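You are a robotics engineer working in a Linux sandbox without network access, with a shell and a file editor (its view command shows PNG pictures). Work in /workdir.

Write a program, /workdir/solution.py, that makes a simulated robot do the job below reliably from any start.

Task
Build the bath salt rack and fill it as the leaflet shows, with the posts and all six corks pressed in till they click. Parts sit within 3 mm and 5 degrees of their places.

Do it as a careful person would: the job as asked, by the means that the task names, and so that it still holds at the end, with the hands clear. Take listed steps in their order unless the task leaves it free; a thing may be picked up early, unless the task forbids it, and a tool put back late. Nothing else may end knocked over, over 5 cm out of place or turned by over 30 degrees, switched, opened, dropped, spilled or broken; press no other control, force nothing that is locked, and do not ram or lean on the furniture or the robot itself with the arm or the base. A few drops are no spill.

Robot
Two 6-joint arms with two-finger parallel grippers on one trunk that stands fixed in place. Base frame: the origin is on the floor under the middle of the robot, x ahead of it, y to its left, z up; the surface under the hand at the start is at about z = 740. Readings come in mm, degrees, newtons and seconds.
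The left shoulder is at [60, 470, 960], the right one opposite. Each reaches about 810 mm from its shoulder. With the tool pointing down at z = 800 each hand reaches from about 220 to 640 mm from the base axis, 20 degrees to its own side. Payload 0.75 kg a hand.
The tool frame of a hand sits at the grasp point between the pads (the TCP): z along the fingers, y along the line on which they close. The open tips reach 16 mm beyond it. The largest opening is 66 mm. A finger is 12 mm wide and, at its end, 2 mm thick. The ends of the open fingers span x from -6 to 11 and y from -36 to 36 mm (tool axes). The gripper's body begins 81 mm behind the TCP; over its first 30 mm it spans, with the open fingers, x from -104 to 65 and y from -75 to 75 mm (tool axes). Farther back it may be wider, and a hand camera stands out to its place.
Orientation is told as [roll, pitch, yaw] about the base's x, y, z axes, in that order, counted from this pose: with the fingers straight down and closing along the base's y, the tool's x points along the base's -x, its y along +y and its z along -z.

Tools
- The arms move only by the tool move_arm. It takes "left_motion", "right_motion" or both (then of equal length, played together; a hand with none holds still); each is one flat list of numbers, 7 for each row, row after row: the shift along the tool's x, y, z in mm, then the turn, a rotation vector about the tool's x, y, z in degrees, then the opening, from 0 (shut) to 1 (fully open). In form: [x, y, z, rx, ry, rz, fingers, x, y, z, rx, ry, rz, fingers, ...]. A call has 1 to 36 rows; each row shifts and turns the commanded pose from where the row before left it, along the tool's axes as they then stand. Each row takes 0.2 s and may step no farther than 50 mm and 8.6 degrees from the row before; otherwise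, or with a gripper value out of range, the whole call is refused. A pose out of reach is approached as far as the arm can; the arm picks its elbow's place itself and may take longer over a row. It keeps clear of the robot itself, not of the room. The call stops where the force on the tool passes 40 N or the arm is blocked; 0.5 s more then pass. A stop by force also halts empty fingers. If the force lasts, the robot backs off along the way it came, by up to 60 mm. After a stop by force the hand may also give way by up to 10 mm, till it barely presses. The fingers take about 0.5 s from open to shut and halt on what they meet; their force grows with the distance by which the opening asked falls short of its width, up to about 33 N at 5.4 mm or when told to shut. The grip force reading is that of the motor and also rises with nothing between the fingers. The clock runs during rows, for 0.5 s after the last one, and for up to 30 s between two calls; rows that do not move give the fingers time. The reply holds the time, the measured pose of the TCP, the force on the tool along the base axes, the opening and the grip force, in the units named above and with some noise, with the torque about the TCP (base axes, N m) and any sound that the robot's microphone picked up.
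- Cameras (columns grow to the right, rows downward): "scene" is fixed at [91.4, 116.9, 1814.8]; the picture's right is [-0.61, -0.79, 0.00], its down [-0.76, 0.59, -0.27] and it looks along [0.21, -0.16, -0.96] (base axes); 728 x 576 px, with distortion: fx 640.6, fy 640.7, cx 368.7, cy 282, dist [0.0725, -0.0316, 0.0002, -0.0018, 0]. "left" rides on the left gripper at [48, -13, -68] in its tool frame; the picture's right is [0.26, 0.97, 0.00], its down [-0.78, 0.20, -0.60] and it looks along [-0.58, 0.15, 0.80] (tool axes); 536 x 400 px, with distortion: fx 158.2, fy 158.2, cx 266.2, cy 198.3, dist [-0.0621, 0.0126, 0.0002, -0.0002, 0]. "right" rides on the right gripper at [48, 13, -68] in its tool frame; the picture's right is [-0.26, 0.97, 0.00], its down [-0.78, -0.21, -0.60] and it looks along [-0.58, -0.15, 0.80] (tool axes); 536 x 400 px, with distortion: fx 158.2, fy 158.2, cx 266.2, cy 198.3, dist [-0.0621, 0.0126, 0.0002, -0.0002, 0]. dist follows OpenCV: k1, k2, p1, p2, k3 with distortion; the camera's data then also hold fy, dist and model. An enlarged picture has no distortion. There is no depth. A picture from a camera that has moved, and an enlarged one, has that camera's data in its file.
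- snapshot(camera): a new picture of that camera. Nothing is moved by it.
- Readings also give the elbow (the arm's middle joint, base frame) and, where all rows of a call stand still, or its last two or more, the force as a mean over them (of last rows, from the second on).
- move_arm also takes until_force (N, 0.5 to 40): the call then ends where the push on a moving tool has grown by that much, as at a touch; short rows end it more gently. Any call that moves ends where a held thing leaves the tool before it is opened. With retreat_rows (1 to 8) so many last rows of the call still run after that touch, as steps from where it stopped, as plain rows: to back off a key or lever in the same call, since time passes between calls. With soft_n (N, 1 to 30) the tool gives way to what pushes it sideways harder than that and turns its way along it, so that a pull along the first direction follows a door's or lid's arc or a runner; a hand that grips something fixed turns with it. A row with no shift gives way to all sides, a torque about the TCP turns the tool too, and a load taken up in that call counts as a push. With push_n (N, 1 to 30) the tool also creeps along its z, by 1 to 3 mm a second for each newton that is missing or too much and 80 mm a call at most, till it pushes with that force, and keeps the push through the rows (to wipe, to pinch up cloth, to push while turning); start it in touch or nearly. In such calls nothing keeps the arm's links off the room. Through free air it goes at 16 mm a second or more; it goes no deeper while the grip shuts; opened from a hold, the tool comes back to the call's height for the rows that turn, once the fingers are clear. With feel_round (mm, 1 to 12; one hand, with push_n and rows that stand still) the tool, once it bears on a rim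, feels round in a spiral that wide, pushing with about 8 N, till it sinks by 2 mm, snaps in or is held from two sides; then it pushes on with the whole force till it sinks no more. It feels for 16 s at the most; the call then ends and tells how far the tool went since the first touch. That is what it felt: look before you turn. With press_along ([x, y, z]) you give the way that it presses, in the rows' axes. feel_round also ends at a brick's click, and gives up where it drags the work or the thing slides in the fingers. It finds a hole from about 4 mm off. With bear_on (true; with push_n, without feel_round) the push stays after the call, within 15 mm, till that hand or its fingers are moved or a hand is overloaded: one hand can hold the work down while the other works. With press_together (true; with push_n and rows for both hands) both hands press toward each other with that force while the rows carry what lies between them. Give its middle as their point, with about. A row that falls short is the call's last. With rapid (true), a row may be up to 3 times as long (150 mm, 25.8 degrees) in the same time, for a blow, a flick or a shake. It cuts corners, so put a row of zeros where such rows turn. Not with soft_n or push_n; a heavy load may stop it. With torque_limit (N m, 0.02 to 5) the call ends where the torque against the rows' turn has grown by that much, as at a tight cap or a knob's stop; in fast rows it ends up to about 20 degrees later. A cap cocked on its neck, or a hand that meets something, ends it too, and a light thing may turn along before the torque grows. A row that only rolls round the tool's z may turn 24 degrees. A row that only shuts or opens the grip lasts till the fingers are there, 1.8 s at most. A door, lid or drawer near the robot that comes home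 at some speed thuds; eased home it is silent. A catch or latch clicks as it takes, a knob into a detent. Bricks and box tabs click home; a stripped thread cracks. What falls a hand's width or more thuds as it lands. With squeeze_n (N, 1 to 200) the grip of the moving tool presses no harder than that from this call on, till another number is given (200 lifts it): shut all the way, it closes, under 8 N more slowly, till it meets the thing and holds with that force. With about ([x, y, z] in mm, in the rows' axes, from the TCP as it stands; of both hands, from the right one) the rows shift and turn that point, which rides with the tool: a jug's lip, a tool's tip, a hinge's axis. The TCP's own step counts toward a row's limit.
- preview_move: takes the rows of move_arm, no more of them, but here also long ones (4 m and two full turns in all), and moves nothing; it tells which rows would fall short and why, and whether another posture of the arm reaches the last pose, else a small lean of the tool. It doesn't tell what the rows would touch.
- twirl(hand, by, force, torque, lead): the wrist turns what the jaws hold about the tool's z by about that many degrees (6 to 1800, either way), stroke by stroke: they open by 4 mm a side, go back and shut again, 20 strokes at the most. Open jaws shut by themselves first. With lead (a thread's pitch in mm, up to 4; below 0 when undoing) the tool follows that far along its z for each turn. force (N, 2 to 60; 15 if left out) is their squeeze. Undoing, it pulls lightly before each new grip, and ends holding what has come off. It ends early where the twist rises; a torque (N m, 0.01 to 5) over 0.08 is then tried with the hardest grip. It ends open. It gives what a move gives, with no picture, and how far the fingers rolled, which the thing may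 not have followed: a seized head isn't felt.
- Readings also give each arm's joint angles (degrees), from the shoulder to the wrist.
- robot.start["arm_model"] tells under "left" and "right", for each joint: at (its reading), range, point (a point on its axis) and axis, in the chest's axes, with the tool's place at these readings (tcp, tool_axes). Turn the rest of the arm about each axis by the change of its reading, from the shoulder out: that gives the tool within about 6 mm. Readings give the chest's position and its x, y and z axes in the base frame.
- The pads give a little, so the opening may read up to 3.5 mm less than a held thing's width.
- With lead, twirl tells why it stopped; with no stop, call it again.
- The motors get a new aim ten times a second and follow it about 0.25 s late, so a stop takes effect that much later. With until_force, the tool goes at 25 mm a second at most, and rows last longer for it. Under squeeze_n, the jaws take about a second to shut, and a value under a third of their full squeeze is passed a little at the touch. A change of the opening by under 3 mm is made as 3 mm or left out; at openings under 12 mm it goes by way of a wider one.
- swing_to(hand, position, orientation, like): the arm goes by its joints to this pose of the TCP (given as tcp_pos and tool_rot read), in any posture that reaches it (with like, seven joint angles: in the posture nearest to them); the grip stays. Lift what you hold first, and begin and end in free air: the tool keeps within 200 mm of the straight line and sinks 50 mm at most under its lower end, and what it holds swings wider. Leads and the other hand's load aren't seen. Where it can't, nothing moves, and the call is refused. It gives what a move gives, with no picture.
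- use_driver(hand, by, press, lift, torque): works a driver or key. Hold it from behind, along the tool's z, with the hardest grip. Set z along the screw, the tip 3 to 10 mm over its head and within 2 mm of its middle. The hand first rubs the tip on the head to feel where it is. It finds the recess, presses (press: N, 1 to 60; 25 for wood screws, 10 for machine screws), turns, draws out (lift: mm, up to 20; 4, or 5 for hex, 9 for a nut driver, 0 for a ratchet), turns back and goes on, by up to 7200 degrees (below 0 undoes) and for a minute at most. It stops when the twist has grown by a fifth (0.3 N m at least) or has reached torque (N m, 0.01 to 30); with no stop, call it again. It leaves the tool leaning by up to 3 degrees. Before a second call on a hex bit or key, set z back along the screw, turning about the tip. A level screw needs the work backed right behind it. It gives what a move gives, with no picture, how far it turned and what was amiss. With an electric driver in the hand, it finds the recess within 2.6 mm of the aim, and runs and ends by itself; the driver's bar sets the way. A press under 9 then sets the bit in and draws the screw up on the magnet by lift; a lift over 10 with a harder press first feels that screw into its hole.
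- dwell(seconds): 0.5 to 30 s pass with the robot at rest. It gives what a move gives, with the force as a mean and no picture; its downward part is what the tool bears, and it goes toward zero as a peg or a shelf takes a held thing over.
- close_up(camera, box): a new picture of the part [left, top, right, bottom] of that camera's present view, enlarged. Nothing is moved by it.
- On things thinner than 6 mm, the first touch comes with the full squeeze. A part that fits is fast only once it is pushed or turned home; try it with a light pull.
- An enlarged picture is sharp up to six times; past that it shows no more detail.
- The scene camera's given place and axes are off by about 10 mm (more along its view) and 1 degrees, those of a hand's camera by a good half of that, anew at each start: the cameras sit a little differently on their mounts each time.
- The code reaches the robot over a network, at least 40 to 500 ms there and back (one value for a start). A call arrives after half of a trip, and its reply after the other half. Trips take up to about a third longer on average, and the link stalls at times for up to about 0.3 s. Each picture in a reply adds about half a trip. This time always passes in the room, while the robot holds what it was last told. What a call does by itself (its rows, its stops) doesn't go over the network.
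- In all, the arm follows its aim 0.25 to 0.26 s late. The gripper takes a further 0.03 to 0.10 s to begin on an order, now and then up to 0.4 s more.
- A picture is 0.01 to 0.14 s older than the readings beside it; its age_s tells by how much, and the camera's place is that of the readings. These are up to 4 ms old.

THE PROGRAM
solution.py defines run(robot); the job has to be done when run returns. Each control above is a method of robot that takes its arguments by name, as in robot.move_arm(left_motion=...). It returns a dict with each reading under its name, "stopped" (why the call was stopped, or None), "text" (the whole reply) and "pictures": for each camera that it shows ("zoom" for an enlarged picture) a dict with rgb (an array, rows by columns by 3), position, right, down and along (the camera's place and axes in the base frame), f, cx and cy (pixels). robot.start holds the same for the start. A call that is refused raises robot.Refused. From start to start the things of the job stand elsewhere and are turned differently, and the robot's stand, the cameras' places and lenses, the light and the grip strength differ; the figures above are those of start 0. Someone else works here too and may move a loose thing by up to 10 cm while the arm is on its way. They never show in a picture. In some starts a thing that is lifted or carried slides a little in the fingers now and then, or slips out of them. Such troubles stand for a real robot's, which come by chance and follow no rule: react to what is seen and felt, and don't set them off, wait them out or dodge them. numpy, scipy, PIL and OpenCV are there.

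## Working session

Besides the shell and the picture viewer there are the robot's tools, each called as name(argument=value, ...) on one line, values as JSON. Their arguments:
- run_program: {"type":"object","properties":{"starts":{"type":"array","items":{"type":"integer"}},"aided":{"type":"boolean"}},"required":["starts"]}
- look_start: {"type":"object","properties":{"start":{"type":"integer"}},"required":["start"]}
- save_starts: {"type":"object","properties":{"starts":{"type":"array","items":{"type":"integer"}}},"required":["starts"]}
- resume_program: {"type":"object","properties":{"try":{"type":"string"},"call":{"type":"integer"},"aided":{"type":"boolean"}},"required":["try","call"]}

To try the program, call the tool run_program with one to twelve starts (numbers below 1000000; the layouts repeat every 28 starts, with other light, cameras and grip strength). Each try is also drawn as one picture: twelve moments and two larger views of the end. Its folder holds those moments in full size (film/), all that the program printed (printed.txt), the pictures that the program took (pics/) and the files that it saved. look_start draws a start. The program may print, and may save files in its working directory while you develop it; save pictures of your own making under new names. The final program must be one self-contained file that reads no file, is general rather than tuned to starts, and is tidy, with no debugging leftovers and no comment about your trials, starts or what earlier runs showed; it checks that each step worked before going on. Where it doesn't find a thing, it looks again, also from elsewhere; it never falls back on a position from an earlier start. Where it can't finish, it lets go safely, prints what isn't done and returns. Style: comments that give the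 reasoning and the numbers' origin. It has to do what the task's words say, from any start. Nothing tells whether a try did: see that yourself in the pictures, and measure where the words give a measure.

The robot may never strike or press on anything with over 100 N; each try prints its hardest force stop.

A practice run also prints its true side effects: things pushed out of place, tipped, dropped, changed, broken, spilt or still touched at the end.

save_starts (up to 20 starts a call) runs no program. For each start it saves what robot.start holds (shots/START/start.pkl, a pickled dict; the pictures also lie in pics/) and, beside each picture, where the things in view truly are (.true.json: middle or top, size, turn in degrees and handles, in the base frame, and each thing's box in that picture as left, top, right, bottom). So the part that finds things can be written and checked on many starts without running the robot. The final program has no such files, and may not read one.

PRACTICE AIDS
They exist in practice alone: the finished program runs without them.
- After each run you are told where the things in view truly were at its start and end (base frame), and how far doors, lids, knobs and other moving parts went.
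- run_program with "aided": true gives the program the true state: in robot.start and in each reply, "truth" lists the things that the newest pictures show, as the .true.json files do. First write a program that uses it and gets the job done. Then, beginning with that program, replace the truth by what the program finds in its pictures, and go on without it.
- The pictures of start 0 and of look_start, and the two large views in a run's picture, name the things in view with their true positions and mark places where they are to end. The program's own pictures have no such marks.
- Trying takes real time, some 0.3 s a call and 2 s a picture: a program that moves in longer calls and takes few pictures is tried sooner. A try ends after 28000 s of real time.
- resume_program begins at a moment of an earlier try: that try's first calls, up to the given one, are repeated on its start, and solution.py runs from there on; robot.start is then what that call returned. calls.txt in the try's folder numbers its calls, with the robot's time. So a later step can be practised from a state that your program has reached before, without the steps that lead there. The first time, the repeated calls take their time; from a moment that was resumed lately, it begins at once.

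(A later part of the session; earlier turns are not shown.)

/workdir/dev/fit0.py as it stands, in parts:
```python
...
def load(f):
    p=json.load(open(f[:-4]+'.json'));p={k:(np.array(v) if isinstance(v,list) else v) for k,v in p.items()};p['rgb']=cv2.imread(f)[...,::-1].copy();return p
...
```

```bash
cd /workdir; cat src/50_hand.py src/60_world.py
```

```text
class Trouble(Exception):
    """A step did not work out; whoever catches this looks again and tries anew."""


class Hand:
    """One arm with its gripper and camera.  Poses are true ones: the readings, put right by the errors."""
    STIFFNESS = np.radians([43, 265, 227, 10.4, 37, 10.4]) * 1000   # N mm a degree: this arm type's servo gains
    PACE = np.array([6, 6, 7, 14, 10, 14])                          # most degrees a row, in free air
    MOST_STRETCH = 597.0                                            # shoulder to wrist; straight at 606

    def __init__(self, robot, side):
        self.robot, self.side = robot, side
        self.sign = 1 if side == 'left' else -1
        self.link = Linkage(robot.start['arm_model'][side], np.array(robot.start['chest position']))
        self.errors = np.zeros(18)              # of the joints' zeros, of the shoulder's pose, and what is left
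        self.trim = np.zeros(6)                 # how far each joint has lately had to be aimed off
        self.held, self.grip = None, None       # a thing, and its pose in the tool frame
        self.heard = ''
        self._read(robot.start)
        self.command, self.opening = self.reading.copy(), FULL_OPENING
        self.lens = Picture(robot.start['pictures'][side])
        self.mount = self.given_mount = inverse(self.reading) @ self.lens.T
        self.body = np.concatenate([lattice(part, 16) for part in BODY_PARTS]
                                   + [lattice(CAMERA_BOX, 13) + self.mount[1, 3] * Y])

    # ---- where the hand is

    def _read(self, reply):
        roll, pitch, yaw = reply[self.side + '_tool_rot']
        self.width = reply[self.side + '_gripper_width']
        self.force = np.array(reply[self.side + '_ft_force'])
        self.update(pose(reply[self.side + '_tcp_pos'], turn(yaw * Z) @ turn(pitch * Y) @ turn(roll * X) @ FINGERS_DOWN))

    def update(self, reading=None):
        self.reading = self.reading if reading is None else reading
        self.base = nudged(pose(self.link.shoulder), self.errors[6:12]) @ pose(-self.link.shoulder)
        self.q = self.link.angles(self.reading)
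        self.T = self.pose_at(self.q)
        if self.held:
            self.held.T = self.T @ self.grip

    def pose_at(self, q):
        return nudged(self.base @ self.link.forward(q + self.errors[:6]), self.errors[12:])

    def _as_built(self, T):
        return inverse(self.base) @ nudged(T, -self.errors[12:])

    def angles(self, T):
        return self.link.angles(self._as_built(T)) - self.errors[:6]

    def sensitivity(self):
        """How the tool shifts and turns with each of the errors."""
        J, base = self.link.jacobian(self.q), np.eye(6)
        base[:3, 3:] = np.radians(np.cross(np.eye(3), self.T[:3, 3] - self.link.shoulder)).T
        return np.c_[np.r_[np.radians(J[:3]), J[3:]], base, np.eye(6)]

    def spare_reach(self, T):
        return self.MOST_STRETCH - self.link.stretch(self._as_built(T))

    def drawn_in(self, T):
        """T, moved toward the shoulder if it is out of reach."""
        wrist = apply(T, -self.link.hand * Z)
        return shifted(T, unit(wrist - self.link.shoulder) * min(0, self.spare_reach(T) - 4))

    def awkwardness(self, T):
        """0 for an easy posture; infinite out of reach, near a joint's end, or with the wrist straight."""
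        spare = self.spare_reach(T)
        if not 0 < spare < 370:
            return np.inf
        q = self.angles(T)
        if np.any(q < self.link.limits[:, 0] + 10) or np.any(q > self.link.limits[:, 1] - 10) or q[4] < 16:
            return np.inf
        return (max(0, 12 - spare) / 8 + max(0, 35 - q[4]) / 10 + max(0, abs(q[3]) - 45) / 60
                + max(0, abs(q[5]) - 100) / 100)

    # ---- moving

    def _play(self, commands):
        """Sends commanded poses, one a row, and raises Trouble if the arm stops early."""
        rows, last = [], self.command
        for T in commands:
            step = inverse(last) @ T
            shift, spin = step[:3, 3], turn_of(step)
            n = int(max(norm(shift) / 48, norm(spin) / 8.3)) + 1
            rows += [[*(turn(-spin * i / n) @ shift / n), *(spin / n), self.opening / FULL_OPENING] for i in range(n)]
            last = T
        self.command = last
        for first in range(0, len(rows), 36):
            flat = [float(v) for row in rows[first:first + 36] for v in row]
            reply = self.robot.move_arm(**{self.side + '_motion': flat})
            self._read(reply)
            self.heard += ' '.join(line for line in reply['text'].splitlines() if line.startswith('heard'))
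            if reply['stopped'] or 'commanded pose is now' in reply['text']:
                self.command = self.reading.copy()
                raise Trouble(f"the {self.side} arm stopped: {reply['stopped'] or 'a row fell short'}")

    # The next two were measured by coming to a dozen postures from both sides.  Only the shoulder's
    # figures change much: they grow with the lever of the gripper's weight.

    def _lever(self, q):
        return norm((apply(self.link.forward(q), -110 * Z) - self.link.shoulder)[:2])

    def friction(self, q):
        """The degrees by which each joint trails its aim."""
        return np.array([0.12, 0.05 + 0.0015 * self._lever(q), 0.35, 0.2, 0.2, 0.15])

    def sag(self, q):
        """The degrees by which each joint must be aimed off to come to rest at q."""
        return np.array([0, 0.95 - 0.0029 * self._lever(q), -0.15, 0.4, -0.15, -0.2]) + self.trim

    def give(self, q, point, force):
        """The degrees by which each joint must be aimed off to bear with a force (N) at a point of the tool.

        Aiming the tool straight on instead would push sideways too, since the arm is softer some ways.
        """
        return self.link.jacobian(q, apply(self.link.forward(q), point))[:3].T @ force / self.STIFFNESS

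    def aim(self, aims):
        """Plays joint aims, one set a row, with the sag on top."""
        self._play([self.link.forward(q + self.sag(q)) for q in aims])

    def _leads(self, path):
        """For each row, what friction takes from each joint, going by the way that it last moved."""
        last, way, leads = self.q, np.zeros(6), []
        for q in path:
            moves = np.abs(q - last) > 0.08
            way, last = np.where(moves, np.sign(q - last), way), np.where(moves, q, last)
            leads.append(way * self.friction(q))
        return np.array(leads)

    def run(self, path, free=True):
        """Follows joint angles, one set a row.  In free air the miss at the end goes into the trim."""
        aims = list(path + self._leads(path))
        # At the end the lead is taken back, so that nothing creeps while a picture is taken.
        self.aim(aims + [aims[-1]] * 2 + [path[-1]])
        if free:
            self.trim += 0.4 * np.clip(path[-1] - self.q, -1, 1)

    def line(self, start, end, speed):
        """The joint angles of a straight way, at that many mm a second."""
        step = difference(end, start)
        n = int(max(norm(step[:3]), 3 * norm(step[3:])) / (0.2 * speed)) + 1
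        return [self.angles(nudged(start, step * (i + 1) / n)) for i in range(n)]

    def swing(self, start, end):
        """The joint angles of a way that is straight for the joints, and eased at both ends."""
        a, b = self.angles(start), self.angles(end)
        n = int(np.max(np.abs(b - a) / self.PACE) * np.pi / 2) + 2
        return [a + (b - a) * (1 - np.cos(np.pi * (i + 1) / n)) / 2 for i in range(n)]

    def glide(self, T, speed=50.0, free=True):
        self.run(self.line(self.T, T, speed), free)

    def tremble(self, q):
        """Stays at q with a dying tremor that breaks the joints' friction, so that none sticks short."""
        self.aim([q + size * self.friction(q) for size in np.linspace(2.0, 0.8, 8) * (-1) ** np.arange(8)] + [q])

    def settle(self, T, points, within=1.5):
        """Goes to T and corrects until the points (tool frame) are that near their aims."""
        if norm(difference(T, self.T)[:3]) > 4:
            self.glide(T)
        q = self.angles(T)
        for _ in range(5):
            miss = apply(T, points) - apply(self.T, points)
            trace('    settle', miss.ravel(), difference(T, self.T)[3:], self.trim)
            if np.linalg.norm(miss * (1, 1, 0.7), axis=-1).max() < within:
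                return
            self.tremble(q)
            self.trim += 0.5 * np.clip(q - self.q, -1, 1)
        trace('    settle', (apply(T, points) - apply(self.T, points)).ravel(), 'gave up')

    def peck(self, poses, point):
        """Goes through five poses, and at the last three a point of the tool bears down with 3 N."""
        path = [self.angles(T) for T in poses]
        self.aim([q + lead + self.give(q, point, -force * Z)
                  for q, lead, force in zip(path, self._leads(path), (0, 0, 2, 3, 3))])

    def bear(self, T, point, force):
        """Stays at T and lets the push of a point of the tool grow to that force (N), straight down."""
        q = self.angles(T)
        give = self.give(q, point, -force * Z)
        now = self.link.angles(self.command) - self.sag(q)
        goal = q + give + np.clip(give, -self.friction(q), self.friction(q))
        self.aim([now + (goal - now) * share for share in (0.35, 0.7, 1, 1)])

    def relax(self):
        """Takes the load off the joints where they stand."""
        self.aim([self.q] * 2)

    def open_to(self, opening):
        self.opening = float(np.clip(opening, 0, FULL_OPENING))
        self._play([self.command] * 3)

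    # ---- looking

    def picture(self, around=None):
        """A new picture; enlarged, if points are given, so that it just holds them."""
        if around is None:
            data = self.robot.snapshot(camera=self.side)['pictures'][self.side]
        else:
            self.lens.T, size = self.T @ self.mount, self.lens.size
            pixels = np.clip(self.lens.project(around), 0, size)
            low, high = pixels.min(axis=0), pixels.max(axis=0)
            half = size / 2 * np.clip(np.max((high - low + 12) / size), 1 / 5, 0.6)
            middle = np.clip((low + high) / 2, half, size - half)
            box = [int(v) for v in np.r_[middle - half, middle + half]]
            data = self.robot.close_up(camera=self.side, box=box)['pictures']['zoom']
        picture = Picture(data)
        self.update(picture.T @ inverse(self.given_mount))
        picture.T = self.T @ self.mount
        picture.blind = finger_mask(picture, self.T, self.width, 1.5)
        return picture

    def calibrate_camera(self):
        """The camera sits up to 12 mm off its given place.  Its view of the open fingers tells where."""
        tips = np.concatenate([finger_points([(0, 0, 24), (16, 14, -20), (-18, 0, -25)], self.width, s) for s in (1, -1)])
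        pictures = [self.picture(), self.picture(apply(self.T, tips))]
        for picture in pictures:
            picture.T, picture.blind = self.given_mount, 0 * picture.blind
        spread = np.diag([4.5, 4.5, 4.5, 0.35, 0.35, 0.35])
        fit = max((Fit(pictures, [finger_outline(self.width)], [], self.given_mount[:3, 3], spread) for _ in range(5)),
                  key=lambda fit: fit.match)
        trace('mount', self.side, fit.match, fit.spread @ fit.state)
        if fit.match > 0.65:
            self.mount = inverse(fit.move) @ self.given_mount
        return fit.match > 0.65


# ----------------------------------------------------------------------------------------------
# What is known of the table.
# ----------------------------------------------------------------------------------------------
def flat_pose(x, y, yaw, z=TABLE_Z):
    return pose((x, y, z), turn(yaw * Z))


class World:
    """The things, and one Kalman filter for the arms' errors and the places of the three big things.

    The big things lie flat on the table, so every sight of one also tells the camera's tilt and height.
    """
    # The task gives a hand's error as some millimetres and 2 to 6 degrees.  Fits from many postures put
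    # the degrees in the wrist's zeros and the millimetres in the shoulder's place, and leave about 1 mm.
    ARM_DOUBT = np.array([0.5, 0.4, 0.4, 2.2, 2.2, 2.2] + [5, 5, 3, 0.2, 0.2, 0] + [1.0, 1.0, 1.0, 0.25, 0.25, 0.2])

    def __init__(self, robot):
        self.hands = [Hand(robot, 'left'), Hand(robot, 'right')]
        self.left, self.right = self.hands
        self.things = []
        self.covariance = np.diag(np.r_[self.ARM_DOUBT, self.ARM_DOUBT, np.zeros(9)] ** 2)
        self.last_look = {hand: hand.reading for hand in self.hands}

    def all(self, kind):
        return [thing for thing in self.things if thing.kind == kind]

    def the(self, kind):
        return next(iter(self.all(kind)), None)

    def family(self, base):
        return [thing for thing in self.things if thing is base or thing.on is base]

    def besides(self, things):
        return [thing for thing in self.things if thing not in things]

    def _slots(self, owner):
        if owner in self.hands:
            return 18 * self.hands.index(owner) + np.arange(18)
        return 36 + 3 * ON_TABLE.index(owner.kind) + np.arange(3)

    def put(self, base, T):
        move = T @ inverse(base.T)
        for thing in self.family(base):
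            thing.T = move @ thing.T

    def unsettle(self, base, mm, degrees):
        """Notes that a big thing may have been shifted and turned by about so much."""
        slots = self._slots(base)
        self.covariance[slots, slots] += np.array([mm, mm, degrees]) ** 2

    def _forget_posture(self, hand):
        """The last six errors hold only near the posture in which they were seen."""
        travel = difference(hand.reading, self.last_look[hand])
        self.last_look[hand] = hand.reading
        keep, slots = np.exp(-0.02 - norm(travel[:3]) / 300 - norm(travel[3:]) / 60), self._slots(hand)[12:]
        self.covariance[slots] *= keep
        self.covariance[:, slots] *= keep
        self.covariance[slots, slots] += (1 - keep ** 2) * self.ARM_DOUBT[12:] ** 2
        return (keep - 1) * hand.errors[12:]

    def locate(self, hand, pictures, base, least=0.5):
        """Fits a big thing, with all that sits on it, and shares the surprise between it and the arm."""
        self._correct(hand, pictures, np.r_[np.zeros(12), self._forget_posture(hand)])
        seen_from, pivot = hand.T, hand.T[:3, 3]
        A = np.zeros((6, len(self.covariance)))
        A[:, self._slots(hand)] = -hand.sensitivity()
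        A[:, self._slots(base)] = np.c_[np.eye(6)[:, :2], np.r_[np.radians(np.cross(Z, pivot - base.T[:3, 3])), Z]]
        family, before, best, covariance = self.family(base), base.T, None, self.covariance
        # If it isn't where it was left, it was pushed: the arm's errors don't jump.
        for mm, degrees in ((0, 0), (2.5, 1), (7, 3)):
            wider = covariance.copy()
            wider[self._slots(base), self._slots(base)] += np.array([mm, mm, degrees]) ** 2
            fit = Fit(pictures, family, self.besides(family), pivot, np.linalg.cholesky(A @ wider @ A.T))
            self.put(base, before)
            if fit.count > 30 and fit.match > (best.match + 0.04 if best else least):
                best, self.covariance = fit, wider
            if best and best.match > 0.72:
                break
        trace('  locate', hand.side, base.name, round((best or fit).match, 2), int(fit.count), best and best.spread @ best.state, best and np.linalg.norm(best.spread, axis=1))
        if best is None:
            show(pictures[-1], family, self.besides(family), 'lost')
            return False
        S = A @ self.covariance @ A.T
        gain = self.covariance @ A.T @ np.linalg.inv(S)
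        change = gain @ best.spread @ best.state
        self.covariance += gain @ (best.doubt - S) @ gain.T
        for big in self.things:
            if big.kind in ON_TABLE:
                dx, dy, dyaw = change[self._slots(big)]
                self.put(big, flat_pose(big.T[0, 3] + dx, big.T[1, 3] + dy, heading(big.T[:, 0]) + dyaw))
        for each in self.hands:
            self._correct(each, pictures if each is hand else [], change[self._slots(each)])
        # The filter is linear; what it leaves over is taken up here, so that the camera sees the thing as fitted.
        exact = base.T @ inverse(best.move @ before) @ seen_from
        self._correct(hand, pictures, np.r_[np.zeros(12), difference(exact, hand.T)])
        show(pictures[-1], family, self.besides(family), base.kind)
        return True

    @staticmethod
    def _correct(hand, pictures, change):
        before = hand.T
        hand.errors += change
        hand.update()
        for picture in pictures:
            picture.T = hand.T @ inverse(before) @ picture.T

    def refine(self, pictures, thing, spread, pivot=None, axes=None, tries=3):
        """Fits one small thing; spread is along the axes, by default its own.  A poor fit leaves it where it was."""
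        before, best = thing.T, None
        spread = np.kron(np.eye(2), thing.T[:3, :3] if axes is None else axes) @ np.diag(spread)
        pivot = thing.middle if pivot is None else pivot
        for _ in range(tries):
            fit = Fit(pictures, [thing], self.besides([thing]), pivot, spread)
            thing.T = before
            if best is None or fit.match > best.match:
                best = fit
            if best.match > 0.75:
                break
        thing.T = best.move @ before
        trace('  refine', thing.name, round(best.match, 2), int(best.count), best.spread @ best.state, np.sqrt(np.diag(best.doubt)))
        show(pictures[-1], [thing], self.besides([thing]), thing.kind)
        found = best.match > 0.45 and best.count > 12
        thing.T = thing.T if found else before
        return found

    # ---- room to move

    def room_behind(self, points):
        """How far points are from the strangers behind the boards, which are kept clear of as a whole.

        The leaflet starts 2 cm behind the boards and leans back by 30 degrees; beside it, past the
        cork board, stand things up to 16 cm high, a hand's width back.
        """
        board = self.the('cork board')
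        x = points[:, 0] - board.T[0, 3] - 100
        y, z = points[:, 1] - board.T[1, 3], points[:, 2] - TABLE_Z
        return np.minimum(np.maximum(0.87 * (15 - x) + 0.5 * z, 75 - y), np.maximum(60 - x, z - 165))

    def clearance(self, hand, T, width, skip=(), load=False):
        """The least gap between the gripper at T (with its load, if asked) and anything else, up to 40 mm."""
        parts = [finger_points(FINGER_CLOUD, width, side) for side in (1, -1)]
        if load and hand.held:
            parts.append(apply(hand.grip, hand.held.shape.fixed[::4, 0]))
        points = apply(T, np.concatenate(parts + [hand.body]))
        gaps = np.minimum(points[:, 2] - TABLE_Z, self.room_behind(points))
        for thing in self.things:
            if thing is not hand.held and thing not in skip:
                near = np.sum((points - thing.middle) ** 2, axis=1) < (thing.shape.radius + 45) ** 2
                if near.any():
                    gaps[near] = np.minimum(gaps[near], thing.shape.distance(apply(inverse(thing.T), points[near])))
        gaps[-len(hand.body):] -= 6                 # the body is known less well than the fingers
        return min(40.0, float(gaps.min()))

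    def travel(self, hand, T):
        """Goes to T by the lowest way that keeps 25 mm clear, or as clear as its ends are."""
        start, width = hand.T, max(hand.width, hand.opening)
        ends = [self.clearance(hand, end, width, load=True) for end in (start, T)]
        best = None
        for up, down in sorted(((a, b) for a in (0, 40, 80, 130, 190) for b in (0, 40, 80, 130, 190)), key=sum):
            high = [hand.drawn_in(shifted(end, rise * Z)) if rise else end for end, rise in ((start, up), (T, down))]
            legs = [hand.line(start, high[0], 120) if up else [], hand.swing(*high),
                    hand.line(high[1], T, 120) if down else []]
            path, short = sum(legs, []), 0.0
            if min(q[4] for q in path) < min(10, hand.q[4] - 2) or np.abs(np.diff([hand.q] + path, axis=0)).max() > 30:
                continue
            for q in path:
                at = hand.pose_at(q)
                # The faster the arm, the more it cuts corners; near the ends it is slow.
                need = min([25.0] + [gap - 1 + 0.25 * norm(at[:2, 3] - end[:2, 3]) for gap, end in zip(ends, (start, T))])
                short = max(short, need - self.clearance(hand, at, width, load=True))
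                if best and short >= best[0]:
                    break
            if best is None or short < best[0]:
                best = short, path, up, down
            if short <= 0:
                break
        if best is None or best[0] > 12:
            raise Trouble(f'the {hand.side} arm has no free way')
        trace(' travel', hand.side, T[:3, 3], best[0], best[2:], len(best[1]), hand.angles(T),
              hand.held and max(angle_between((hand.pose_at(q) @ hand.grip)[:3, 2], Z) for q in best[1]))
        hand.run(best[1])
```

```bash
cd /workdir; cat src/70_handling.py; cat dev/debug.py dev/aid.py dev/pre.py dev/sv.py exp/e16.py
```

```text
# ----------------------------------------------------------------------------------------------
# Taking things and putting them in.
# ----------------------------------------------------------------------------------------------
PAD = np.array([PAD_X, 0, 8.0])                 # the point between the pads that a thing's axis goes through
ALL_ROUND = tuple(range(0, 360, 15))
# For each kind: the width gripped, the height of the grip on it, the ways round, and how far it is lifted out.
GRIPS = {'post': (2 * POST_R, 46.0, ALL_ROUND, 35), 'tube': (2 * TUBE_R, 101.0, ALL_ROUND, 50),
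         'cork': (2 * CORK_R, 22.0, ALL_ROUND, 35), 'rail': (RAIL_SIZE[0], 9.0, (90, 270), 35)}
PECKS = [(0, 0), (1.5, 0), (-1.2, 0), (0.5, 1.3), (0.5, -1.3), (2.8, 0), (-2.5, 0), (0, 0), (1.5, 2.5), (1.5, -2.5)]
ROOM = 6.0                                      # between each open finger and the thing


def grasp_pose(thing_pose, point, spin, lean):
    """The tool with its pads round a point of a thing, leaning from the thing's axis toward spin."""
    return thing_pose @ tool_pose(point, spin, lean) @ pose(-PAD)


def around(thing, margin):
    """The corners of a box round a thing, for framing it."""
    points = apply(thing.T, thing.shape.fixed[:, 0])
    return lattice(np.c_[points.min(axis=0) - margin, points.max(axis=0) + margin], 1e3)


class Worker:
    def __init__(self, world):
        self.world = world

    # ---- choosing a grip

    def easiest(self, hand, poses, width, rise, skip):
        """Of some tool poses, the one that is easiest to come straight down to, and its cost."""
        costs = [max(hand.awkwardness(T), hand.awkwardness(shifted(T, rise * Z))) for T in poses]
        best = np.inf, None
        for i in np.argsort(costs):
            if costs[i] >= best[0]:
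                break
            # Brushing what lies right under the tips does no harm, so the lowest test is 3 mm up.
            gap = 40.0
            for up in np.r_[3, 10, np.arange(20, rise + 1, 15)]:
                gap = min(gap, self.world.clearance(hand, shifted(poses[i], up * Z), width, skip) - 0.1 * min(up - 3, 40))
                if gap < 1.5:
                    break
            cost = costs[i] + max(0, 8 - gap) ** 2 / 10
            if gap >= 1.5 and cost < best[0]:
                best = cost, poses[i]
        return best

    def plan(self, hand, thing, goals, rise, point=None):
        """The cost of moving a thing to one of the goal poses, the tool's pose at both ends, and the goal.

        The hand leans the same way to the thing at both ends.  A lean of 20 degrees shows the thing best;
        more is needed to reach far, and a negative one has the camera on top.
        """
        width, height, spins, lift = GRIPS[thing.kind]
        point, best = height * Z if point is None else point, (np.inf, None, None, None)
        leans = {lean: abs(lean - 20) / 20 if lean >= 0 else 1.5 - lean / 25 for lean in range(-75, 80, 5)}
        for lean in sorted(leans, key=leans.get):
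            if leans[lean] >= best[0]:
                break
            ends = [(self.easiest(hand, [grasp_pose(goal, point, spin, lean) for spin in spins], width + 8, rise,
                                  [thing]), goal) for goal in goals]
            (cost, end), goal = min(ends, key=lambda e: e[0][0])
            if cost + leans[lean] < best[0]:
                more, start = self.easiest(hand, [grasp_pose(thing.T, point, spin, lean) for spin in spins],
                                           width + 2 * ROOM, lift + 15, [thing])
                if cost + more + leans[lean] < best[0]:
                    best = cost + more + leans[lean], start, end, goal
        trace('plan', thing.name, hand.side, best[0], *([angle_between(-best[1][:3, 2], thing.axis), heading(best[1][:3, 2]), heading(best[2][:3, 2]), hand.angles(best[1]), hand.angles(best[2])] if best[1] is not None else []))
        return best

    # ---- taking

    def check_place(self, hand, thing):
        """Looks whether a thing is where it is thought to be, and measures it there."""
        world = self.world
        pictures = [hand.picture(around(thing, 40))]
        if thing.on and not world.locate(hand, pictures, thing.on):
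            pictures.insert(0, hand.picture())
            if not world.locate(hand, pictures, thing.on):
                raise Trouble(f'the {thing.on.name} is not where it was')
        if not world.refine(pictures, thing, [1.5, 1.5, 0.3, 0.5, 0.5, 1.0], axes=np.eye(3)):
            raise Trouble(f'the {thing.name} is not where it was')

    def take(self, hand, thing, T):
        width, _, _, lift = GRIPS[thing.kind]
        grip = inverse(T) @ thing.T
        hand.opening = width + 2 * ROOM
        self.world.travel(hand, shifted(T, (lift + 10) * Z))
        self.check_place(hand, thing)
        hand.settle(shifted(thing.T @ inverse(grip), 18 * Z), PAD, 2.5)
        hand.settle(thing.T @ inverse(grip), PAD)
        self.check_place(hand, thing)
        trace('  off by', apply(inverse(hand.T) @ thing.T @ inverse(grip), PAD) - PAD)
        hand.open_to(0)
        trace('  width', hand.width)
        if not width - 4 < hand.width < width + 1.5:
            hand.open_to(width + 2 * ROOM)
            hand.glide(shifted(hand.T, lift * Z))
            raise Trouble(f'the fingers missed the {thing.name}')
        hand.held, hand.grip, base, thing.on = thing, inverse(hand.T) @ thing.T, thing.on, None
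        # The pads draw the thing's axis into their middle plane.
        hand.grip[1, 3] -= apply(hand.grip, apply(inverse(grip), PAD))[1]
        hand.update()
        hand.glide(shifted(hand.T, lift * Z), 30, free=False)
        if base:
            self.world.unsettle(base, 0.5, 0.2)

    # ---- putting in

    def watch(self, hand, seat, wide=False):
        """Measures the foot, and the load in the fingers, which may have slid or swung there."""
        world, thing, foot = self.world, hand.held, self.world.the('foot')
        pictures = [hand.picture()] if wide else []
        pictures.append(hand.picture(np.r_[around(thing, 12), apply(foot.T @ seat, lattice([(-20, 20)] * 3, 40))]))
        if not world.locate(hand, pictures, foot):
            raise Trouble('the foot is not where it was')
        # Gravity pulls it along its axis, and it can swing about the line between the pads.
        axes = np.c_[np.cross(hand.T[:3, 1], thing.axis), hand.T[:3, 1], thing.axis]
        if not world.refine(pictures, thing, [1.0, 0.4, 2.5, 1.0, 2.5, 0.5], apply(hand.T, PAD), axes):
            raise Trouble(f'the {thing.name} is not seen in the fingers')
        hand.grip = inverse(hand.T) @ thing.T
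        trace('  at', self.offset(hand, seat), thing.axis * 57.3, 'grip', apply(inverse(hand.grip), PAD))

    def offset(self, hand, seat):
        return hand.held.T[:3, 3] - (self.world.the('foot').T @ seat)[:3, 3]

    def over(self, hand, seat, like, up, aside=(0, 0, 0)):
        """The tool pose nearest to like that holds the load square, that far above its seat."""
        home = self.world.the('foot').T @ seat
        R = turn_between(like[:3, :3] @ hand.grip[:3, 2], Z) @ like[:3, :3]
        if hand.held.kind == 'rail':
            R = turn(wrap(heading(home[:, 0]) - heading(R @ hand.grip[:3, 0]), 180) * Z) @ R
        return pose(home[:3, 3] + up * Z + aside - R @ hand.grip[:3, 3], R)

    def enter(self, hand, seat, like, mouth, pivot=None):
        """Pecks with the load's end round the hole, whose mouth is that far above the seat, till it drops in.

        The arm can't be aimed better than to a millimetre or two, and the holes leave less than one.
        Rubbing would not search sideways, as the waist is too soft to overcome the friction.  A flat
        end is leaned by 8 degrees, so that its low edge dips in and leads the rest.  A tube that is
        already through the rail swings about it, at the pivot's height.
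        """
        kind, tip, home = hand.held.kind, hand.grip[:3, 3], self.world.the('foot').T @ seat
        out = unit((home[:3, 3] - hand.link.shoulder) * (1, 1, 0))
        side, lean = np.cross(Z, out), 8 * (kind in ('post', 'cork'))

        def at(up, aside, twist=0.0):
            T = self.over(hand, seat, like, mouth + up, aside if pivot is None else 0 * X)
            if pivot is None:
                return turned_about(turn(twist * Z - lean * side), apply(T, tip)) @ T
            return turned_about(turn_between(-Z, aside - (pivot - mouth) * Z), apply(home, pivot * Z)) @ T

        drift = 0.1 * lean * out
        hand.settle(at(4, drift), tip)
        for i, (a, b) in enumerate(PECKS):
            aside, twist = a * out + b * side, (kind == 'rail') * 0.6 * (0, 0, 1, -1)[i % 4]
            hand.peck([at(up, aside + drift, twist) for up in (2, 0, -1.5, -2, -2)], tip)
            offset = self.offset(hand, seat)
            trace('  enter', i, offset @ out, offset @ side, offset[2] - mouth, hand.force[2])
            if offset[2] < mouth - 2.5:
                return True
            drift += 0.4 * np.clip(aside + 0.1 * lean * out - offset, -3, 3) * (1, 1, 0)
        return False

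    def sink(self, hand, seat, like, to):
        """Lets the load down its hole till it is that far above its seat."""
        hand.glide(self.over(hand, seat, like, to), 20, free=False)
        trace('  sunk', self.offset(hand, seat), hand.force)

    def press_home(self, hand, seat, like):
        """Presses the load straight down, harder and harder, till it clicks."""
        hand.heard, tip, lean = '', hand.grip[:3, 3], np.zeros(3)
        for force in range(4, 34, 3):
            hand.bear(self.over(hand, seat, like, self.offset(hand, seat)[2], lean), tip, force)
            trace('  press', force, self.offset(hand, seat), hand.held.axis * 57.3, hand.force, hand.width)
            if 'snap' in hand.heard or self.offset(hand, seat)[2] < -5:
                break
            lean -= 0.6 * self.offset(hand, seat) * (1, 1, 0)
        hand.relax()
        return 'snap' in hand.heard

    def let_go(self, hand, rise=45):
        width = GRIPS[hand.held.kind][0]
        hand.held = None
        hand.open_to(width + 8)
        hand.glide(hand.drawn_in(shifted(hand.T, rise * Z)), free=False)

    def fit_in(self, hand, thing, seat, mouths):
        """Takes a thing and puts it in its seat on the foot.  Returns whether it clicked."""
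        world, foot = self.world, self.world.the('foot')
        cost, start, like, _ = self.plan(hand, thing, [foot.T @ seat], mouths[0] + 20)
        if start is None:
            raise Trouble(f'no way to grip the {thing.name}')
        self.take(hand, thing, start)
        for attempt in range(4):
            if thing.kind == 'rail':
                # Right under the hand the rail would hide the foot.
                world.travel(hand, self.over(hand, seat, like, mouths[0] + 25, -55 * unit(foot.T[:3, 0] * foot.T[0, 0])))
                self.watch(hand, seat, wide=True)
                hand.glide(self.over(hand, seat, like, mouths[0] + 15))
            else:
                if not attempt:
                    world.travel(hand, self.over(hand, seat, like, mouths[0] + 20))
                self.watch(hand, seat, wide=True)
                hand.settle(self.over(hand, seat, like, mouths[0] + 9), hand.grip[:3, 3], 3.0)
                self.watch(hand, seat)
            checkpoint(self, 'over ' + thing.name)
            if self.enter(hand, seat, like, mouths[0]):
                break
            world.unsettle(foot, 2.0, 1.0)
            hand.glide(shifted(hand.T, (mouths[0] + 20 - self.offset(hand, seat)[2]) * Z), 30, free=False)
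        else:
            raise Trouble(f'the {thing.name} does not find its hole')
        if thing.kind == 'tube':
            self.sink(hand, seat, like, mouths[1] + 5)
            if not self.enter(hand, seat, like, mouths[1], pivot=mouths[0] - 5):
                raise Trouble(f'the {thing.name} does not find its recess')
        self.sink(hand, seat, like, 0 if thing.kind in ('rail', 'tube') else min(2, self.offset(hand, seat)[2]))
        clicked = thing.kind in ('post', 'cork') and self.press_home(hand, seat, like)
        self.let_go(hand)
        thing.T, thing.on = foot.T @ seat, foot
        world.unsettle(foot, 2.0, 0.8)
        return clicked

    # ---- sliding the foot

    def slide(self, goal):
        """Pinches the wall between two recesses of the foot and draws it over the table to the goal."""
        world, foot, options = self.world, self.world.the('foot'), []
        for hand in world.hands:
            for y in np.convolve(TUBE_Y, (0.5, 0.5), 'valid'):
                for spin in (0, 180):
                    for lean in range(0, 45, 5):
                        # The tips' lower corners go 5.5 mm down into the recesses, which are 8 deep.
                        tips = (0, y, FOOT_SIZE[2] - 5.5 + 4.9 * np.sin(np.radians(lean)))
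                        grip = tool_pose(tips, spin, lean) @ pose((-PAD_X, 0, -TIP_Z))
                        cost = max(hand.awkwardness(shifted(T @ grip, up * Z)) for T in (foot.T, goal) for up in (0, 40))
                        options.append((cost + abs(y) / 72 + abs(lean - 10) / 15, hand, grip))
        for cost, hand, grip in sorted(options, key=lambda option: option[0]):
            if cost == np.inf:
                raise Trouble('the foot is out of reach')
            if min(world.clearance(hand, T @ grip, 28, [foot]) for T in (foot.T, goal)) > 5:
                break
        hand.opening, tips = 27, (PAD_X, 0, TIP_Z)
        world.travel(hand, shifted(foot.T @ grip, 45 * Z))
        if not world.locate(hand, [hand.picture()], foot):
            raise Trouble('the foot is not where it was')
        hand.settle(shifted(foot.T @ grip, 12 * Z), tips, 1.5)
        hand.settle(foot.T @ grip, tips, 1.5)
        hand.open_to(0)
        trace('slide', hand.side, cost, hand.width)
        if 7 < hand.width < 14:
            grip, aim = inverse(foot.T) @ hand.T, goal
            hand.glide(aim @ grip, free=False)
            # The soft arm lags behind its aim by the foot's drag, so the aim is moved on by what is missing.
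            for _ in range(4):
                miss = difference(goal, hand.T @ inverse(grip)) * (1, 1, 0, 0, 0, 1)
                trace('  miss', miss)
                if norm(miss[:2]) < 3 and abs(miss[5]) < 1.5:
                    break
                aim = nudged(aim, 0.6 * miss)
                hand.tremble(hand.angles(aim @ grip))
            now = hand.T @ inverse(grip)
            world.put(foot, flat_pose(now[0, 3], now[1, 3], heading(now[:, 0])))
            hand.relax()
        hand.open_to(24)
        hand.glide(hand.drawn_in(shifted(hand.T, 60 * Z)), free=False)
        world.unsettle(foot, 3, 2)
        if not world.locate(hand, [hand.picture()], foot):
            raise Trouble('the foot is not where it was left')


import os,pickle
np.set_printoptions(suppress=True,linewidth=220,precision=1)
LOG=open('log.txt','w'); NSHOW=[0]; CALLS=[0]
def trace(*a): print(f'[{CALLS[0]}]',*[round(x,2) if isinstance(x,float) else x for x in a],file=LOG,flush=True)
def show(pic,things,others,tag):
    s=1.5;im=cv2.resize(pic.rgb[...,::-1].astype(np.uint8),None,fx=s,fy=s,interpolation=cv2.INTER_CUBIC)
    e=Edges(pic,things,others) if things else None
    if e and e.count:
        o,st=e.nearest(1.5)
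        for p,a,b in zip(e.pixels,o,st):
            cv2.circle(im,tuple(int(v) for v in ((p+.5)*s-.5)*4),4,(0,255,0) if b>.25 and abs(a)<1 else (255,80,0),-1,cv2.LINE_AA,2)
    os.makedirs('v',exist_ok=True);NSHOW[0]+=1
    cv2.imwrite(f'v/{CALLS[0]:04d}_{NSHOW[0]%100:02d}_{tag.replace(" ","")}.jpg',im,[cv2.IMWRITE_JPEG_QUALITY,85])
class Spy:
    def __init__(s,r): s.r=r;s.start=r.start;s.Refused=r.Refused;s.truth=r.start.get('truth')
    def __getattr__(s,n):
        def f(**k):
            CALLS[0]+=1;x=getattr(s.r,n)(**k)
            if 'truth' in x: s.truth=x['truth']
            t=[l for l in x['text'].splitlines() if not l.startswith(('left','right','chest','time','stops so','taken')) and 'times; it has' not in l]
            if t: trace('      ROBOT:',' | '.join(t))
            return x
        return f
import sys,types
def _reg():
    m=sys.modules.setdefault(Hand.__module__,types.ModuleType(Hand.__module__))
    for k,v in list(globals().items()):
        if isinstance(v,type) and not hasattr(m,k): setattr(m,k,v)
class _P(pickle.Pickler):
    def persistent_id(s,o):
        if isinstance(o,Spy): return 'robot'
        if isinstance(o,type) and globals().get(o.__name__) is o: return o.__name__
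def checkpoint(W,tag=''):
    os.makedirs('cp',exist_ok=True);trace('CHECKPOINT',tag)
    with open(f'cp/{CALLS[0]}.pkl','wb') as f: _P(f).dump(W)
def restore(robot,run,n):
    class U(pickle.Unpickler):
        def persistent_load(s,i): return robot if i=='robot' else globals()[i]
    CALLS[0]=n
    return U(open(f'/workdir/runs/{run}/cp/{n}.pkl','rb')).load()
def from_truth(W,tr):
    kinds={'salt rack foot':'foot','rack rail':'rail','salt tube':'tube','rack post':'post','tube cork':'cork'}
    T=[]
    for t in tr:
        k=kinds.get(t['name'])
        if k and not t['tilt']: T.append(Thing(k,flat_pose(*t['centre'][:2],t['yaw']+90,t['foot_top_z'][0])))
    cb=Thing('cork board',[w for w in T if w.kind=='rail'][0].T@pose(-np.array(RAIL_ON_BOARD)));cb.T[2,3]=740
    u=[w for w in T if w.kind=='tube'];tb=Thing('tube board',pose(np.r_[np.mean([w.T[:2,3] for w in u],0),740],u[0].T[:3,:3]))
    for w in T:
        if w.kind=='tube': w.on=tb
        elif w.T[2,3]>745: w.on=cb
    W.things=T+[cb,tb]
    for k in ON_TABLE: W.unsettle(W.the(k),1,.5)
def tru(robot,name): return [(t['centre'],t['yaw'],t['tilt']) for t in robot.truth if name in t['name']]
def jmove(h,T):
    a,b=h.q,h.angles(T);n=int(np.abs((b-a)/[4,4,4,8,7,8]).max())+1
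    h.run([a+(b-a)*(i+1)/n for i in range(n)])
import traceback
def refind(W,robot,h):
    h.picture()
    for t in robot.truth:
        if t['name']=='salt rack foot':
            W.put(W.the('foot'),flat_pose(*t['centre'][:2],t['yaw']+90));W.unsettle(W.the('foot'),1,.5)
def prelude(robot):
    W=World(robot);from_truth(W,robot.truth);R,L=W.right,W.left;K=Worker(W)
    foot,cb,tb=W.the('foot'),W.the('cork board'),W.the('tube board')
    for h,b in ((L,tb),(R,cb)):
        h.run(h.swing(h.T,tool_pose([370,h.sign*180,1060],0,-3)));h.calibrate_camera()
        p=h.picture();W.locate(h,[p],b);W.locate(h,[p],foot);trace(h.errors)
        W.travel(h,tool_pose([260,h.sign*500,1040],0,0))
    yaw=round(heading(foot.T[:,0])/180)*180
    goal=flat_pose(cb.T[0,3]-88,(cb.T[1,3]+tb.T[1,3])/2+20,yaw)
    for i in range(3):
        try:
            K.slide(goal);break
        except Trouble as e:
            trace('TROUBLE',e)
            refind(W,robot,R)
            for h in W.hands: W.travel(h,tool_pose([260,h.sign*500,1040],0,0))
    trace('FOOT',foot.T[:3,3],goal[:3,3],tru(robot,'foot'))
    W.travel(L,tool_pose([260,500,1040],0,0))
    checkpoint(K,'foot')
    s=1 if abs(yaw)<90 else -1
    post=min(W.all('post'),key=lambda p:p.T[0,3]);seat=pose((0,s*120,8.5))
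    return K,post,seat
def hover(K,hand,thing,seat,mouth):
    W=K.world;foot=W.the('foot')
    cost,start,like,_=K.plan(hand,thing,[foot.T@seat],mouth+20)
    K.take(hand,thing,start)
    W.travel(hand,K.over(hand,seat,like,mouth+20));K.watch(hand,seat,wide=True)
    return like
def run(robot):
    try: body(Spy(robot))
    except Exception as e:
        trace(traceback.format_exc());print('ended',repr(e)[:80])
exec(open('/workdir/dev/fit0.py').read())
def pic_of(d):
    T=d['T'];p=Picture(dict(rgb=d['rgb'],f=d['focal'][0],fy=d['focal'][1],cx=d['centre'][0],cy=d['centre'][1],dist=d['dist'],right=T[:3,0],down=T[:3,1],along=T[:3,2],position=T[:3,3]))
    p.blind=d['blind'].astype(np.float32);return p
def sv(s): return pickle.load(open(f'/workdir/runs/015_start{s}/sv.pkl','rb'))
def body(robot):
    K,post,seat=prelude(robot);W=K.world;R,L=W.right,W.left;s=np.sign(seat[1,3])
    for post,y in zip(sorted(W.all('post'),key=lambda p:p.T[0,3]),POST_Y):
        trace('POST',K.fit_in(R,post,pose((0,s*y,8.5)),[11]),tru(robot,'post'),tru(robot,'foot'))
    checkpoint(K,'posts')
    K.fit_in(R,W.the('rail'),pose((0,0,74.5)),[18]);trace('RAIL',tru(robot,'rail'),tru(robot,'foot'))
    W.travel(R,tool_pose([260,-500,1040],0,0))
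    checkpoint(K,'rail')
    for t,y in zip(W.all('tube')[:3],(-90,-54,18)):
        K.fit_in(L,t,pose((0,s*y,11.5)),[73,8]);trace('TUBE',[t for t in tru(robot,'salt tube') if t[0][2]>803],tru(robot,'foot'))
    W.travel(L,tool_pose([260,500,1040],0,0))
    checkpoint(K,'tubes')
    for t,y in zip([c for c in W.all('cork') if c.on][:3],(18,-54,-90)):
        trace('CORK',K.fit_in(R,t,pose((0,s*y,110.5)),[11]),[t for t in tru(robot,'cork') if t[0][2]>800],tru(robot,'foot'))
```

```bash
cd /workdir; cat dev/fit0.py; cat dev/mont.py; ls shots/0 shots/0/pics; python3 -c "
import json;print(json.dumps(json.load(open('shots/3/pics/000_scene.true.json')))[:3500])"
```

```text
import glob
for f in ['10_geom','20_shapes','30_vision','40_kin']: exec(open(f'/workdir/src/{f}.py').read())
import json,pickle,sys,time
sys.path.insert(0,'/workdir/dev')
from mont import mont
np.set_printoptions(suppress=True,linewidth=200,precision=2)
def load(f):
    p=json.load(open(f[:-4]+'.json'));p={k:(np.array(v) if isinstance(v,list) else v) for k,v in p.items()};p['rgb']=cv2.imread(f)[...,::-1].copy();return p
def draw(pic,things,others=(),s=2):
    im=cv2.resize(pic.rgb[...,::-1].astype(np.uint8),None,fx=s,fy=s,interpolation=cv2.INTER_CUBIC)
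    e=Edges(pic,things,others)
    if e.count:
        o,st=e.nearest(1.5)
        for p,a,b in zip(e.pixels,o,st):
            cv2.circle(im,tuple(int(v) for v in ((p+.5)*s-.5)*4),4,(0,255,0) if b>.25 and abs(a)<1 else (255,80,0),-1,cv2.LINE_AA,2)
    return im
def true_things(tr):
    W=[]
    for t in tr:
        c=np.array(t['centre'],float);R=turn((t['yaw']+90)*Z)
        k={'salt rack foot':'foot','rack rail':'rail','salt tube':'tube','rack post':'post','tube cork':'cork'}.get(t['name'])
        if k and not t['tilt']: W.append(Thing(k,pose([c[0],c[1],t['foot_top_z'][0]],R)))
    r=[w for w in W if w.kind=='rail'];u=[w for w in W if w.kind=='tube']
    if r: W.append(Thing('cork board',r[0].T@pose(-np.array(RAIL_ON_BOARD))))
    if len(u)==6: W.append(Thing('tube board',pose(np.r_[np.mean([w.T[:2,3] for w in u],0),740],u[0].T[:3,:3])))
    return W
import sys,cv2,numpy as np
def mont(files,out,cols=2,scale=1.0,labels=None):
    ims=[cv2.imread(f) if isinstance(f,str) else f for f in files]
    h=max(i.shape[0] for i in ims); w=max(i.shape[1] for i in ims)
    rows=(len(ims)+cols-1)//cols
    M=np.zeros((rows*h,cols*w,3),np.uint8)
    for k,i in enumerate(ims):
        i=i.copy()
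        if labels: cv2.putText(i,str(labels[k]),(5,20),0,0.7,(0,255,255),2)
        M[k//cols*h:k//cols*h+i.shape[0],k%cols*w:k%cols*w+i.shape[1]]=i
    if scale!=1: M=cv2.resize(M,None,fx=scale,fy=scale,interpolation=cv2.INTER_AREA if scale<1 else cv2.INTER_CUBIC)
    cv2.imwrite(out,M)
if __name__=='__main__':
    mont(sys.argv[4:],sys.argv[1],int(sys.argv[2]),float(sys.argv[3]),[f.split('/')[-1][:-4] for f in sys.argv[4:]])
shots/0:
pics
start.pkl

shots/0/pics:
000_left.json
000_left.png
000_left.true.json
000_right.json
000_right.png
000_right.true.json
000_scene.json
000_scene.png
000_scene.true.json
{"time_s": 0.0, "things": [{"name": "salt rack foot", "centre": [376.0, -10.0, 750.0], "size": [262.0, 76.0, 20.0], "yaw": 89.0, "tilt": 0, "foot_top_z": [740.0, 759.0], "box": [256, 237, 391, 366]}, {"name": "rack rail", "centre": [437.0, -305.0, 764.0], "size": [262.0, 42.0, 10.0], "yaw": -90.0, "tilt": 0, "foot_top_z": [759.0, 769.0], "box": [359, 125, 479, 225]}, {"name": "salt tube", "centre": [408.0, 277.0, 802.0], "size": [24.0, 24.0, 110.0], "yaw": -87.0, "tilt": 0, "foot_top_z": [747.0, 857.0], "box": [140, 373, 174, 401]}, {"name": "salt tube", "centre": [322.0, 192.0, 802.0], "size": [24.0, 24.0, 110.0], "yaw": -87.0, "tilt": 0, "foot_top_z": [747.0, 857.0], "box": [233, 384, 249, 406]}, {"name": "salt tube", "centre": [314.0, 352.0, 802.0], "size": [24.0, 24.0, 110.0], "yaw": -87.0, "tilt": 0, "foot_top_z": [747.0, 857.0]}, {"name": "salt tube", "centre": [412.0, 197.0, 802.0], "size": [24.0, 24.0, 110.0], "yaw": -87.0, "tilt": 0, "foot_top_z": [747.0, 857.0], "box": [184, 336, 198, 356]}, {"name": "salt tube", "centre": [318.0, 272.0, 802.0], "size": [24.0, 24.0, 110.0], "yaw": -87.0, "tilt": 0, "foot_top_z": [747.0, 857.0]}, {"name": "salt tube", "centre":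 [404.0, 357.0, 802.0], "size": [24.0, 24.0, 110.0], "yaw": -87.0, "tilt": 0, "foot_top_z": [747.0, 857.0], "box": [93, 412, 132, 439]}, {"name": "rack post", "centre": [300.0, -395.0, 792.0], "size": [16.0, 16.0, 84.0], "yaw": -90.0, "tilt": 0, "foot_top_z": [750.0, 834.0], "box": [503, 172, 519, 199]}, {"name": "rack post", "centre": [360.0, -395.0, 792.0], "size": [16.0, 16.0, 84.0], "yaw": -90.0, "tilt": 0, "foot_top_z": [750.0, 834.0], "box": [480, 150, 494, 177]}, {"name": "tube cork", "centre": [300.0, -205.0, 762.0], "size": [26.0, 26.0, 24.0], "yaw": -90.0, "tilt": 0, "foot_top_z": [750.0, 774.0], "box": [424, 249, 440, 265]}, {"name": "tube cork", "centre": [242.0, -327.0, 753.0], "size": [26.0, 26.0, 24.0], "yaw": 88.0, "tilt": 90, "foot_top_z": [734.0, 771.0], "box": [496, 233, 514, 250]}, {"name": "tube cork", "centre": [280.0, -145.0, 752.0], "size": [26.0, 26.0, 24.0], "yaw": 37.0, "tilt": 0, "foot_top_z": [740.0, 764.0], "box": [407, 280, 422, 297]}, {"name": "tube cork", "centre": [389.0, -253.0, 761.0], "size": [26.0, 26.0, 24.0], "yaw": 1.0, "tilt": 9, "foot_top_z": [747.0, 775.0], "box": [409, 200, 424, 216]}, {"name": "tube cork", "centre": [256.0, -232.0, 752.0], "size": [26.0, 26.0, 24.0], "yaw": 66.0, "tilt": 0, "foot_top_z": [740.0, 764.0], "box": [453, 259, 468, 275]}, {"name": "tube cork", "centre": [360.0, -325.0, 762.0], "size": [26.0, 26.0, 24.0], "yaw": -90.0, "tilt": 0, "foot_top_z": [750.0, 774.0], "box": [450, 186, 465, 202]}]}
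```

View /workdir/start0/pics/000_scene.png

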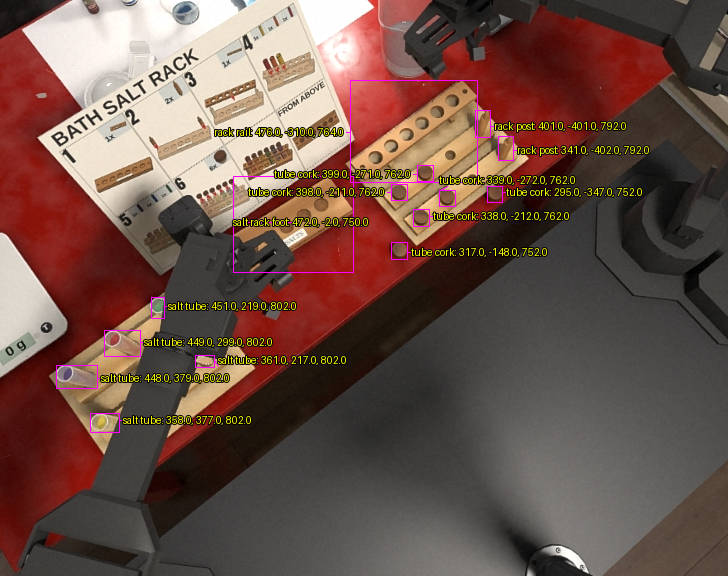

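```bash
cd /workdir; python3 dev/mont.py /tmp/m.png 4 0.62 $(for i in 1 2 3 4 5 6 7 8 9 10 11 12; do echo shots/$i/pics/000_scene.png; done); for i in $(seq 0 27); do python3 -c "
import json;d=json.load(open('shots/$i/pics/000_scene.json'));print($i,[round(v) for v in d['position']],[round(v,2) for v in d['along']],round(d['f']))"; done
```

```text
0 [91, 117, 1815] [0.21, -0.16, -0.96] 641
1 [-141, -592, 1555] [0.46, 0.51, -0.73] 703
2 [-48, -902, 1292] [0.45, 0.75, -0.48] 736
3 [24, 169, 1784] [0.28, -0.24, -0.93] 634
4 [116, -895, 1126] [0.3, 0.9, -0.32] 776
5 [153, 128, 1784] [0.2, -0.26, -0.95] 747
6 [-83, -213, 1789] [0.33, 0.05, -0.94] 744
7 [-215, -1518, 1475] [0.35, 0.86, -0.37] 776
8 [205, 193, 1782] [0.25, -0.31, -0.92] 599
9 [-85, 300, 2086] [0.38, -0.2, -0.9] 776
10 [-186, -1027, 2160] [0.34, 0.54, -0.77] 776
11 [52, 39, 1758] [0.39, -0.1, -0.92] 626
12 [202, 131, 1818] [0.26, -0.19, -0.95] 613
13 [-371, -952, 2208] [0.38, 0.48, -0.79] 776
14 [-27, 670, 1902] [0.26, -0.58, -0.77] 776
15 [115, -526, 1570] [0.28, 0.56, -0.78] 728
16 [146, 91, 1782] [0.26, -0.26, -0.93] 609
17 [10, -1013, 1549] [0.31, 0.76, -0.57] 776
18 [138, 215, 1795] [0.25, -0.23, -0.94] 610
19 [-155, -73, 2105] [0.37, -0.02, -0.93] 776
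20 [176, 18, 1817] [0.24, -0.08, -0.97] 625
21 [15, 88, 2105] [0.32, -0.14, -0.94] 776
22 [121, 32, 1793] [0.26, -0.14, -0.96] 627
23 [-66, -145, 1768] [0.37, -0.02, -0.93] 652
24 [73, -298, 2113] [0.28, 0.13, -0.95] 776
25 [50, 149, 2105] [0.28, -0.18, -0.94] 776
26 [-150, 146, 2134] [0.32, -0.11, -0.94] 776
27 [144, 66, 1815] [0.2, -0.11, -0.97] 650
```

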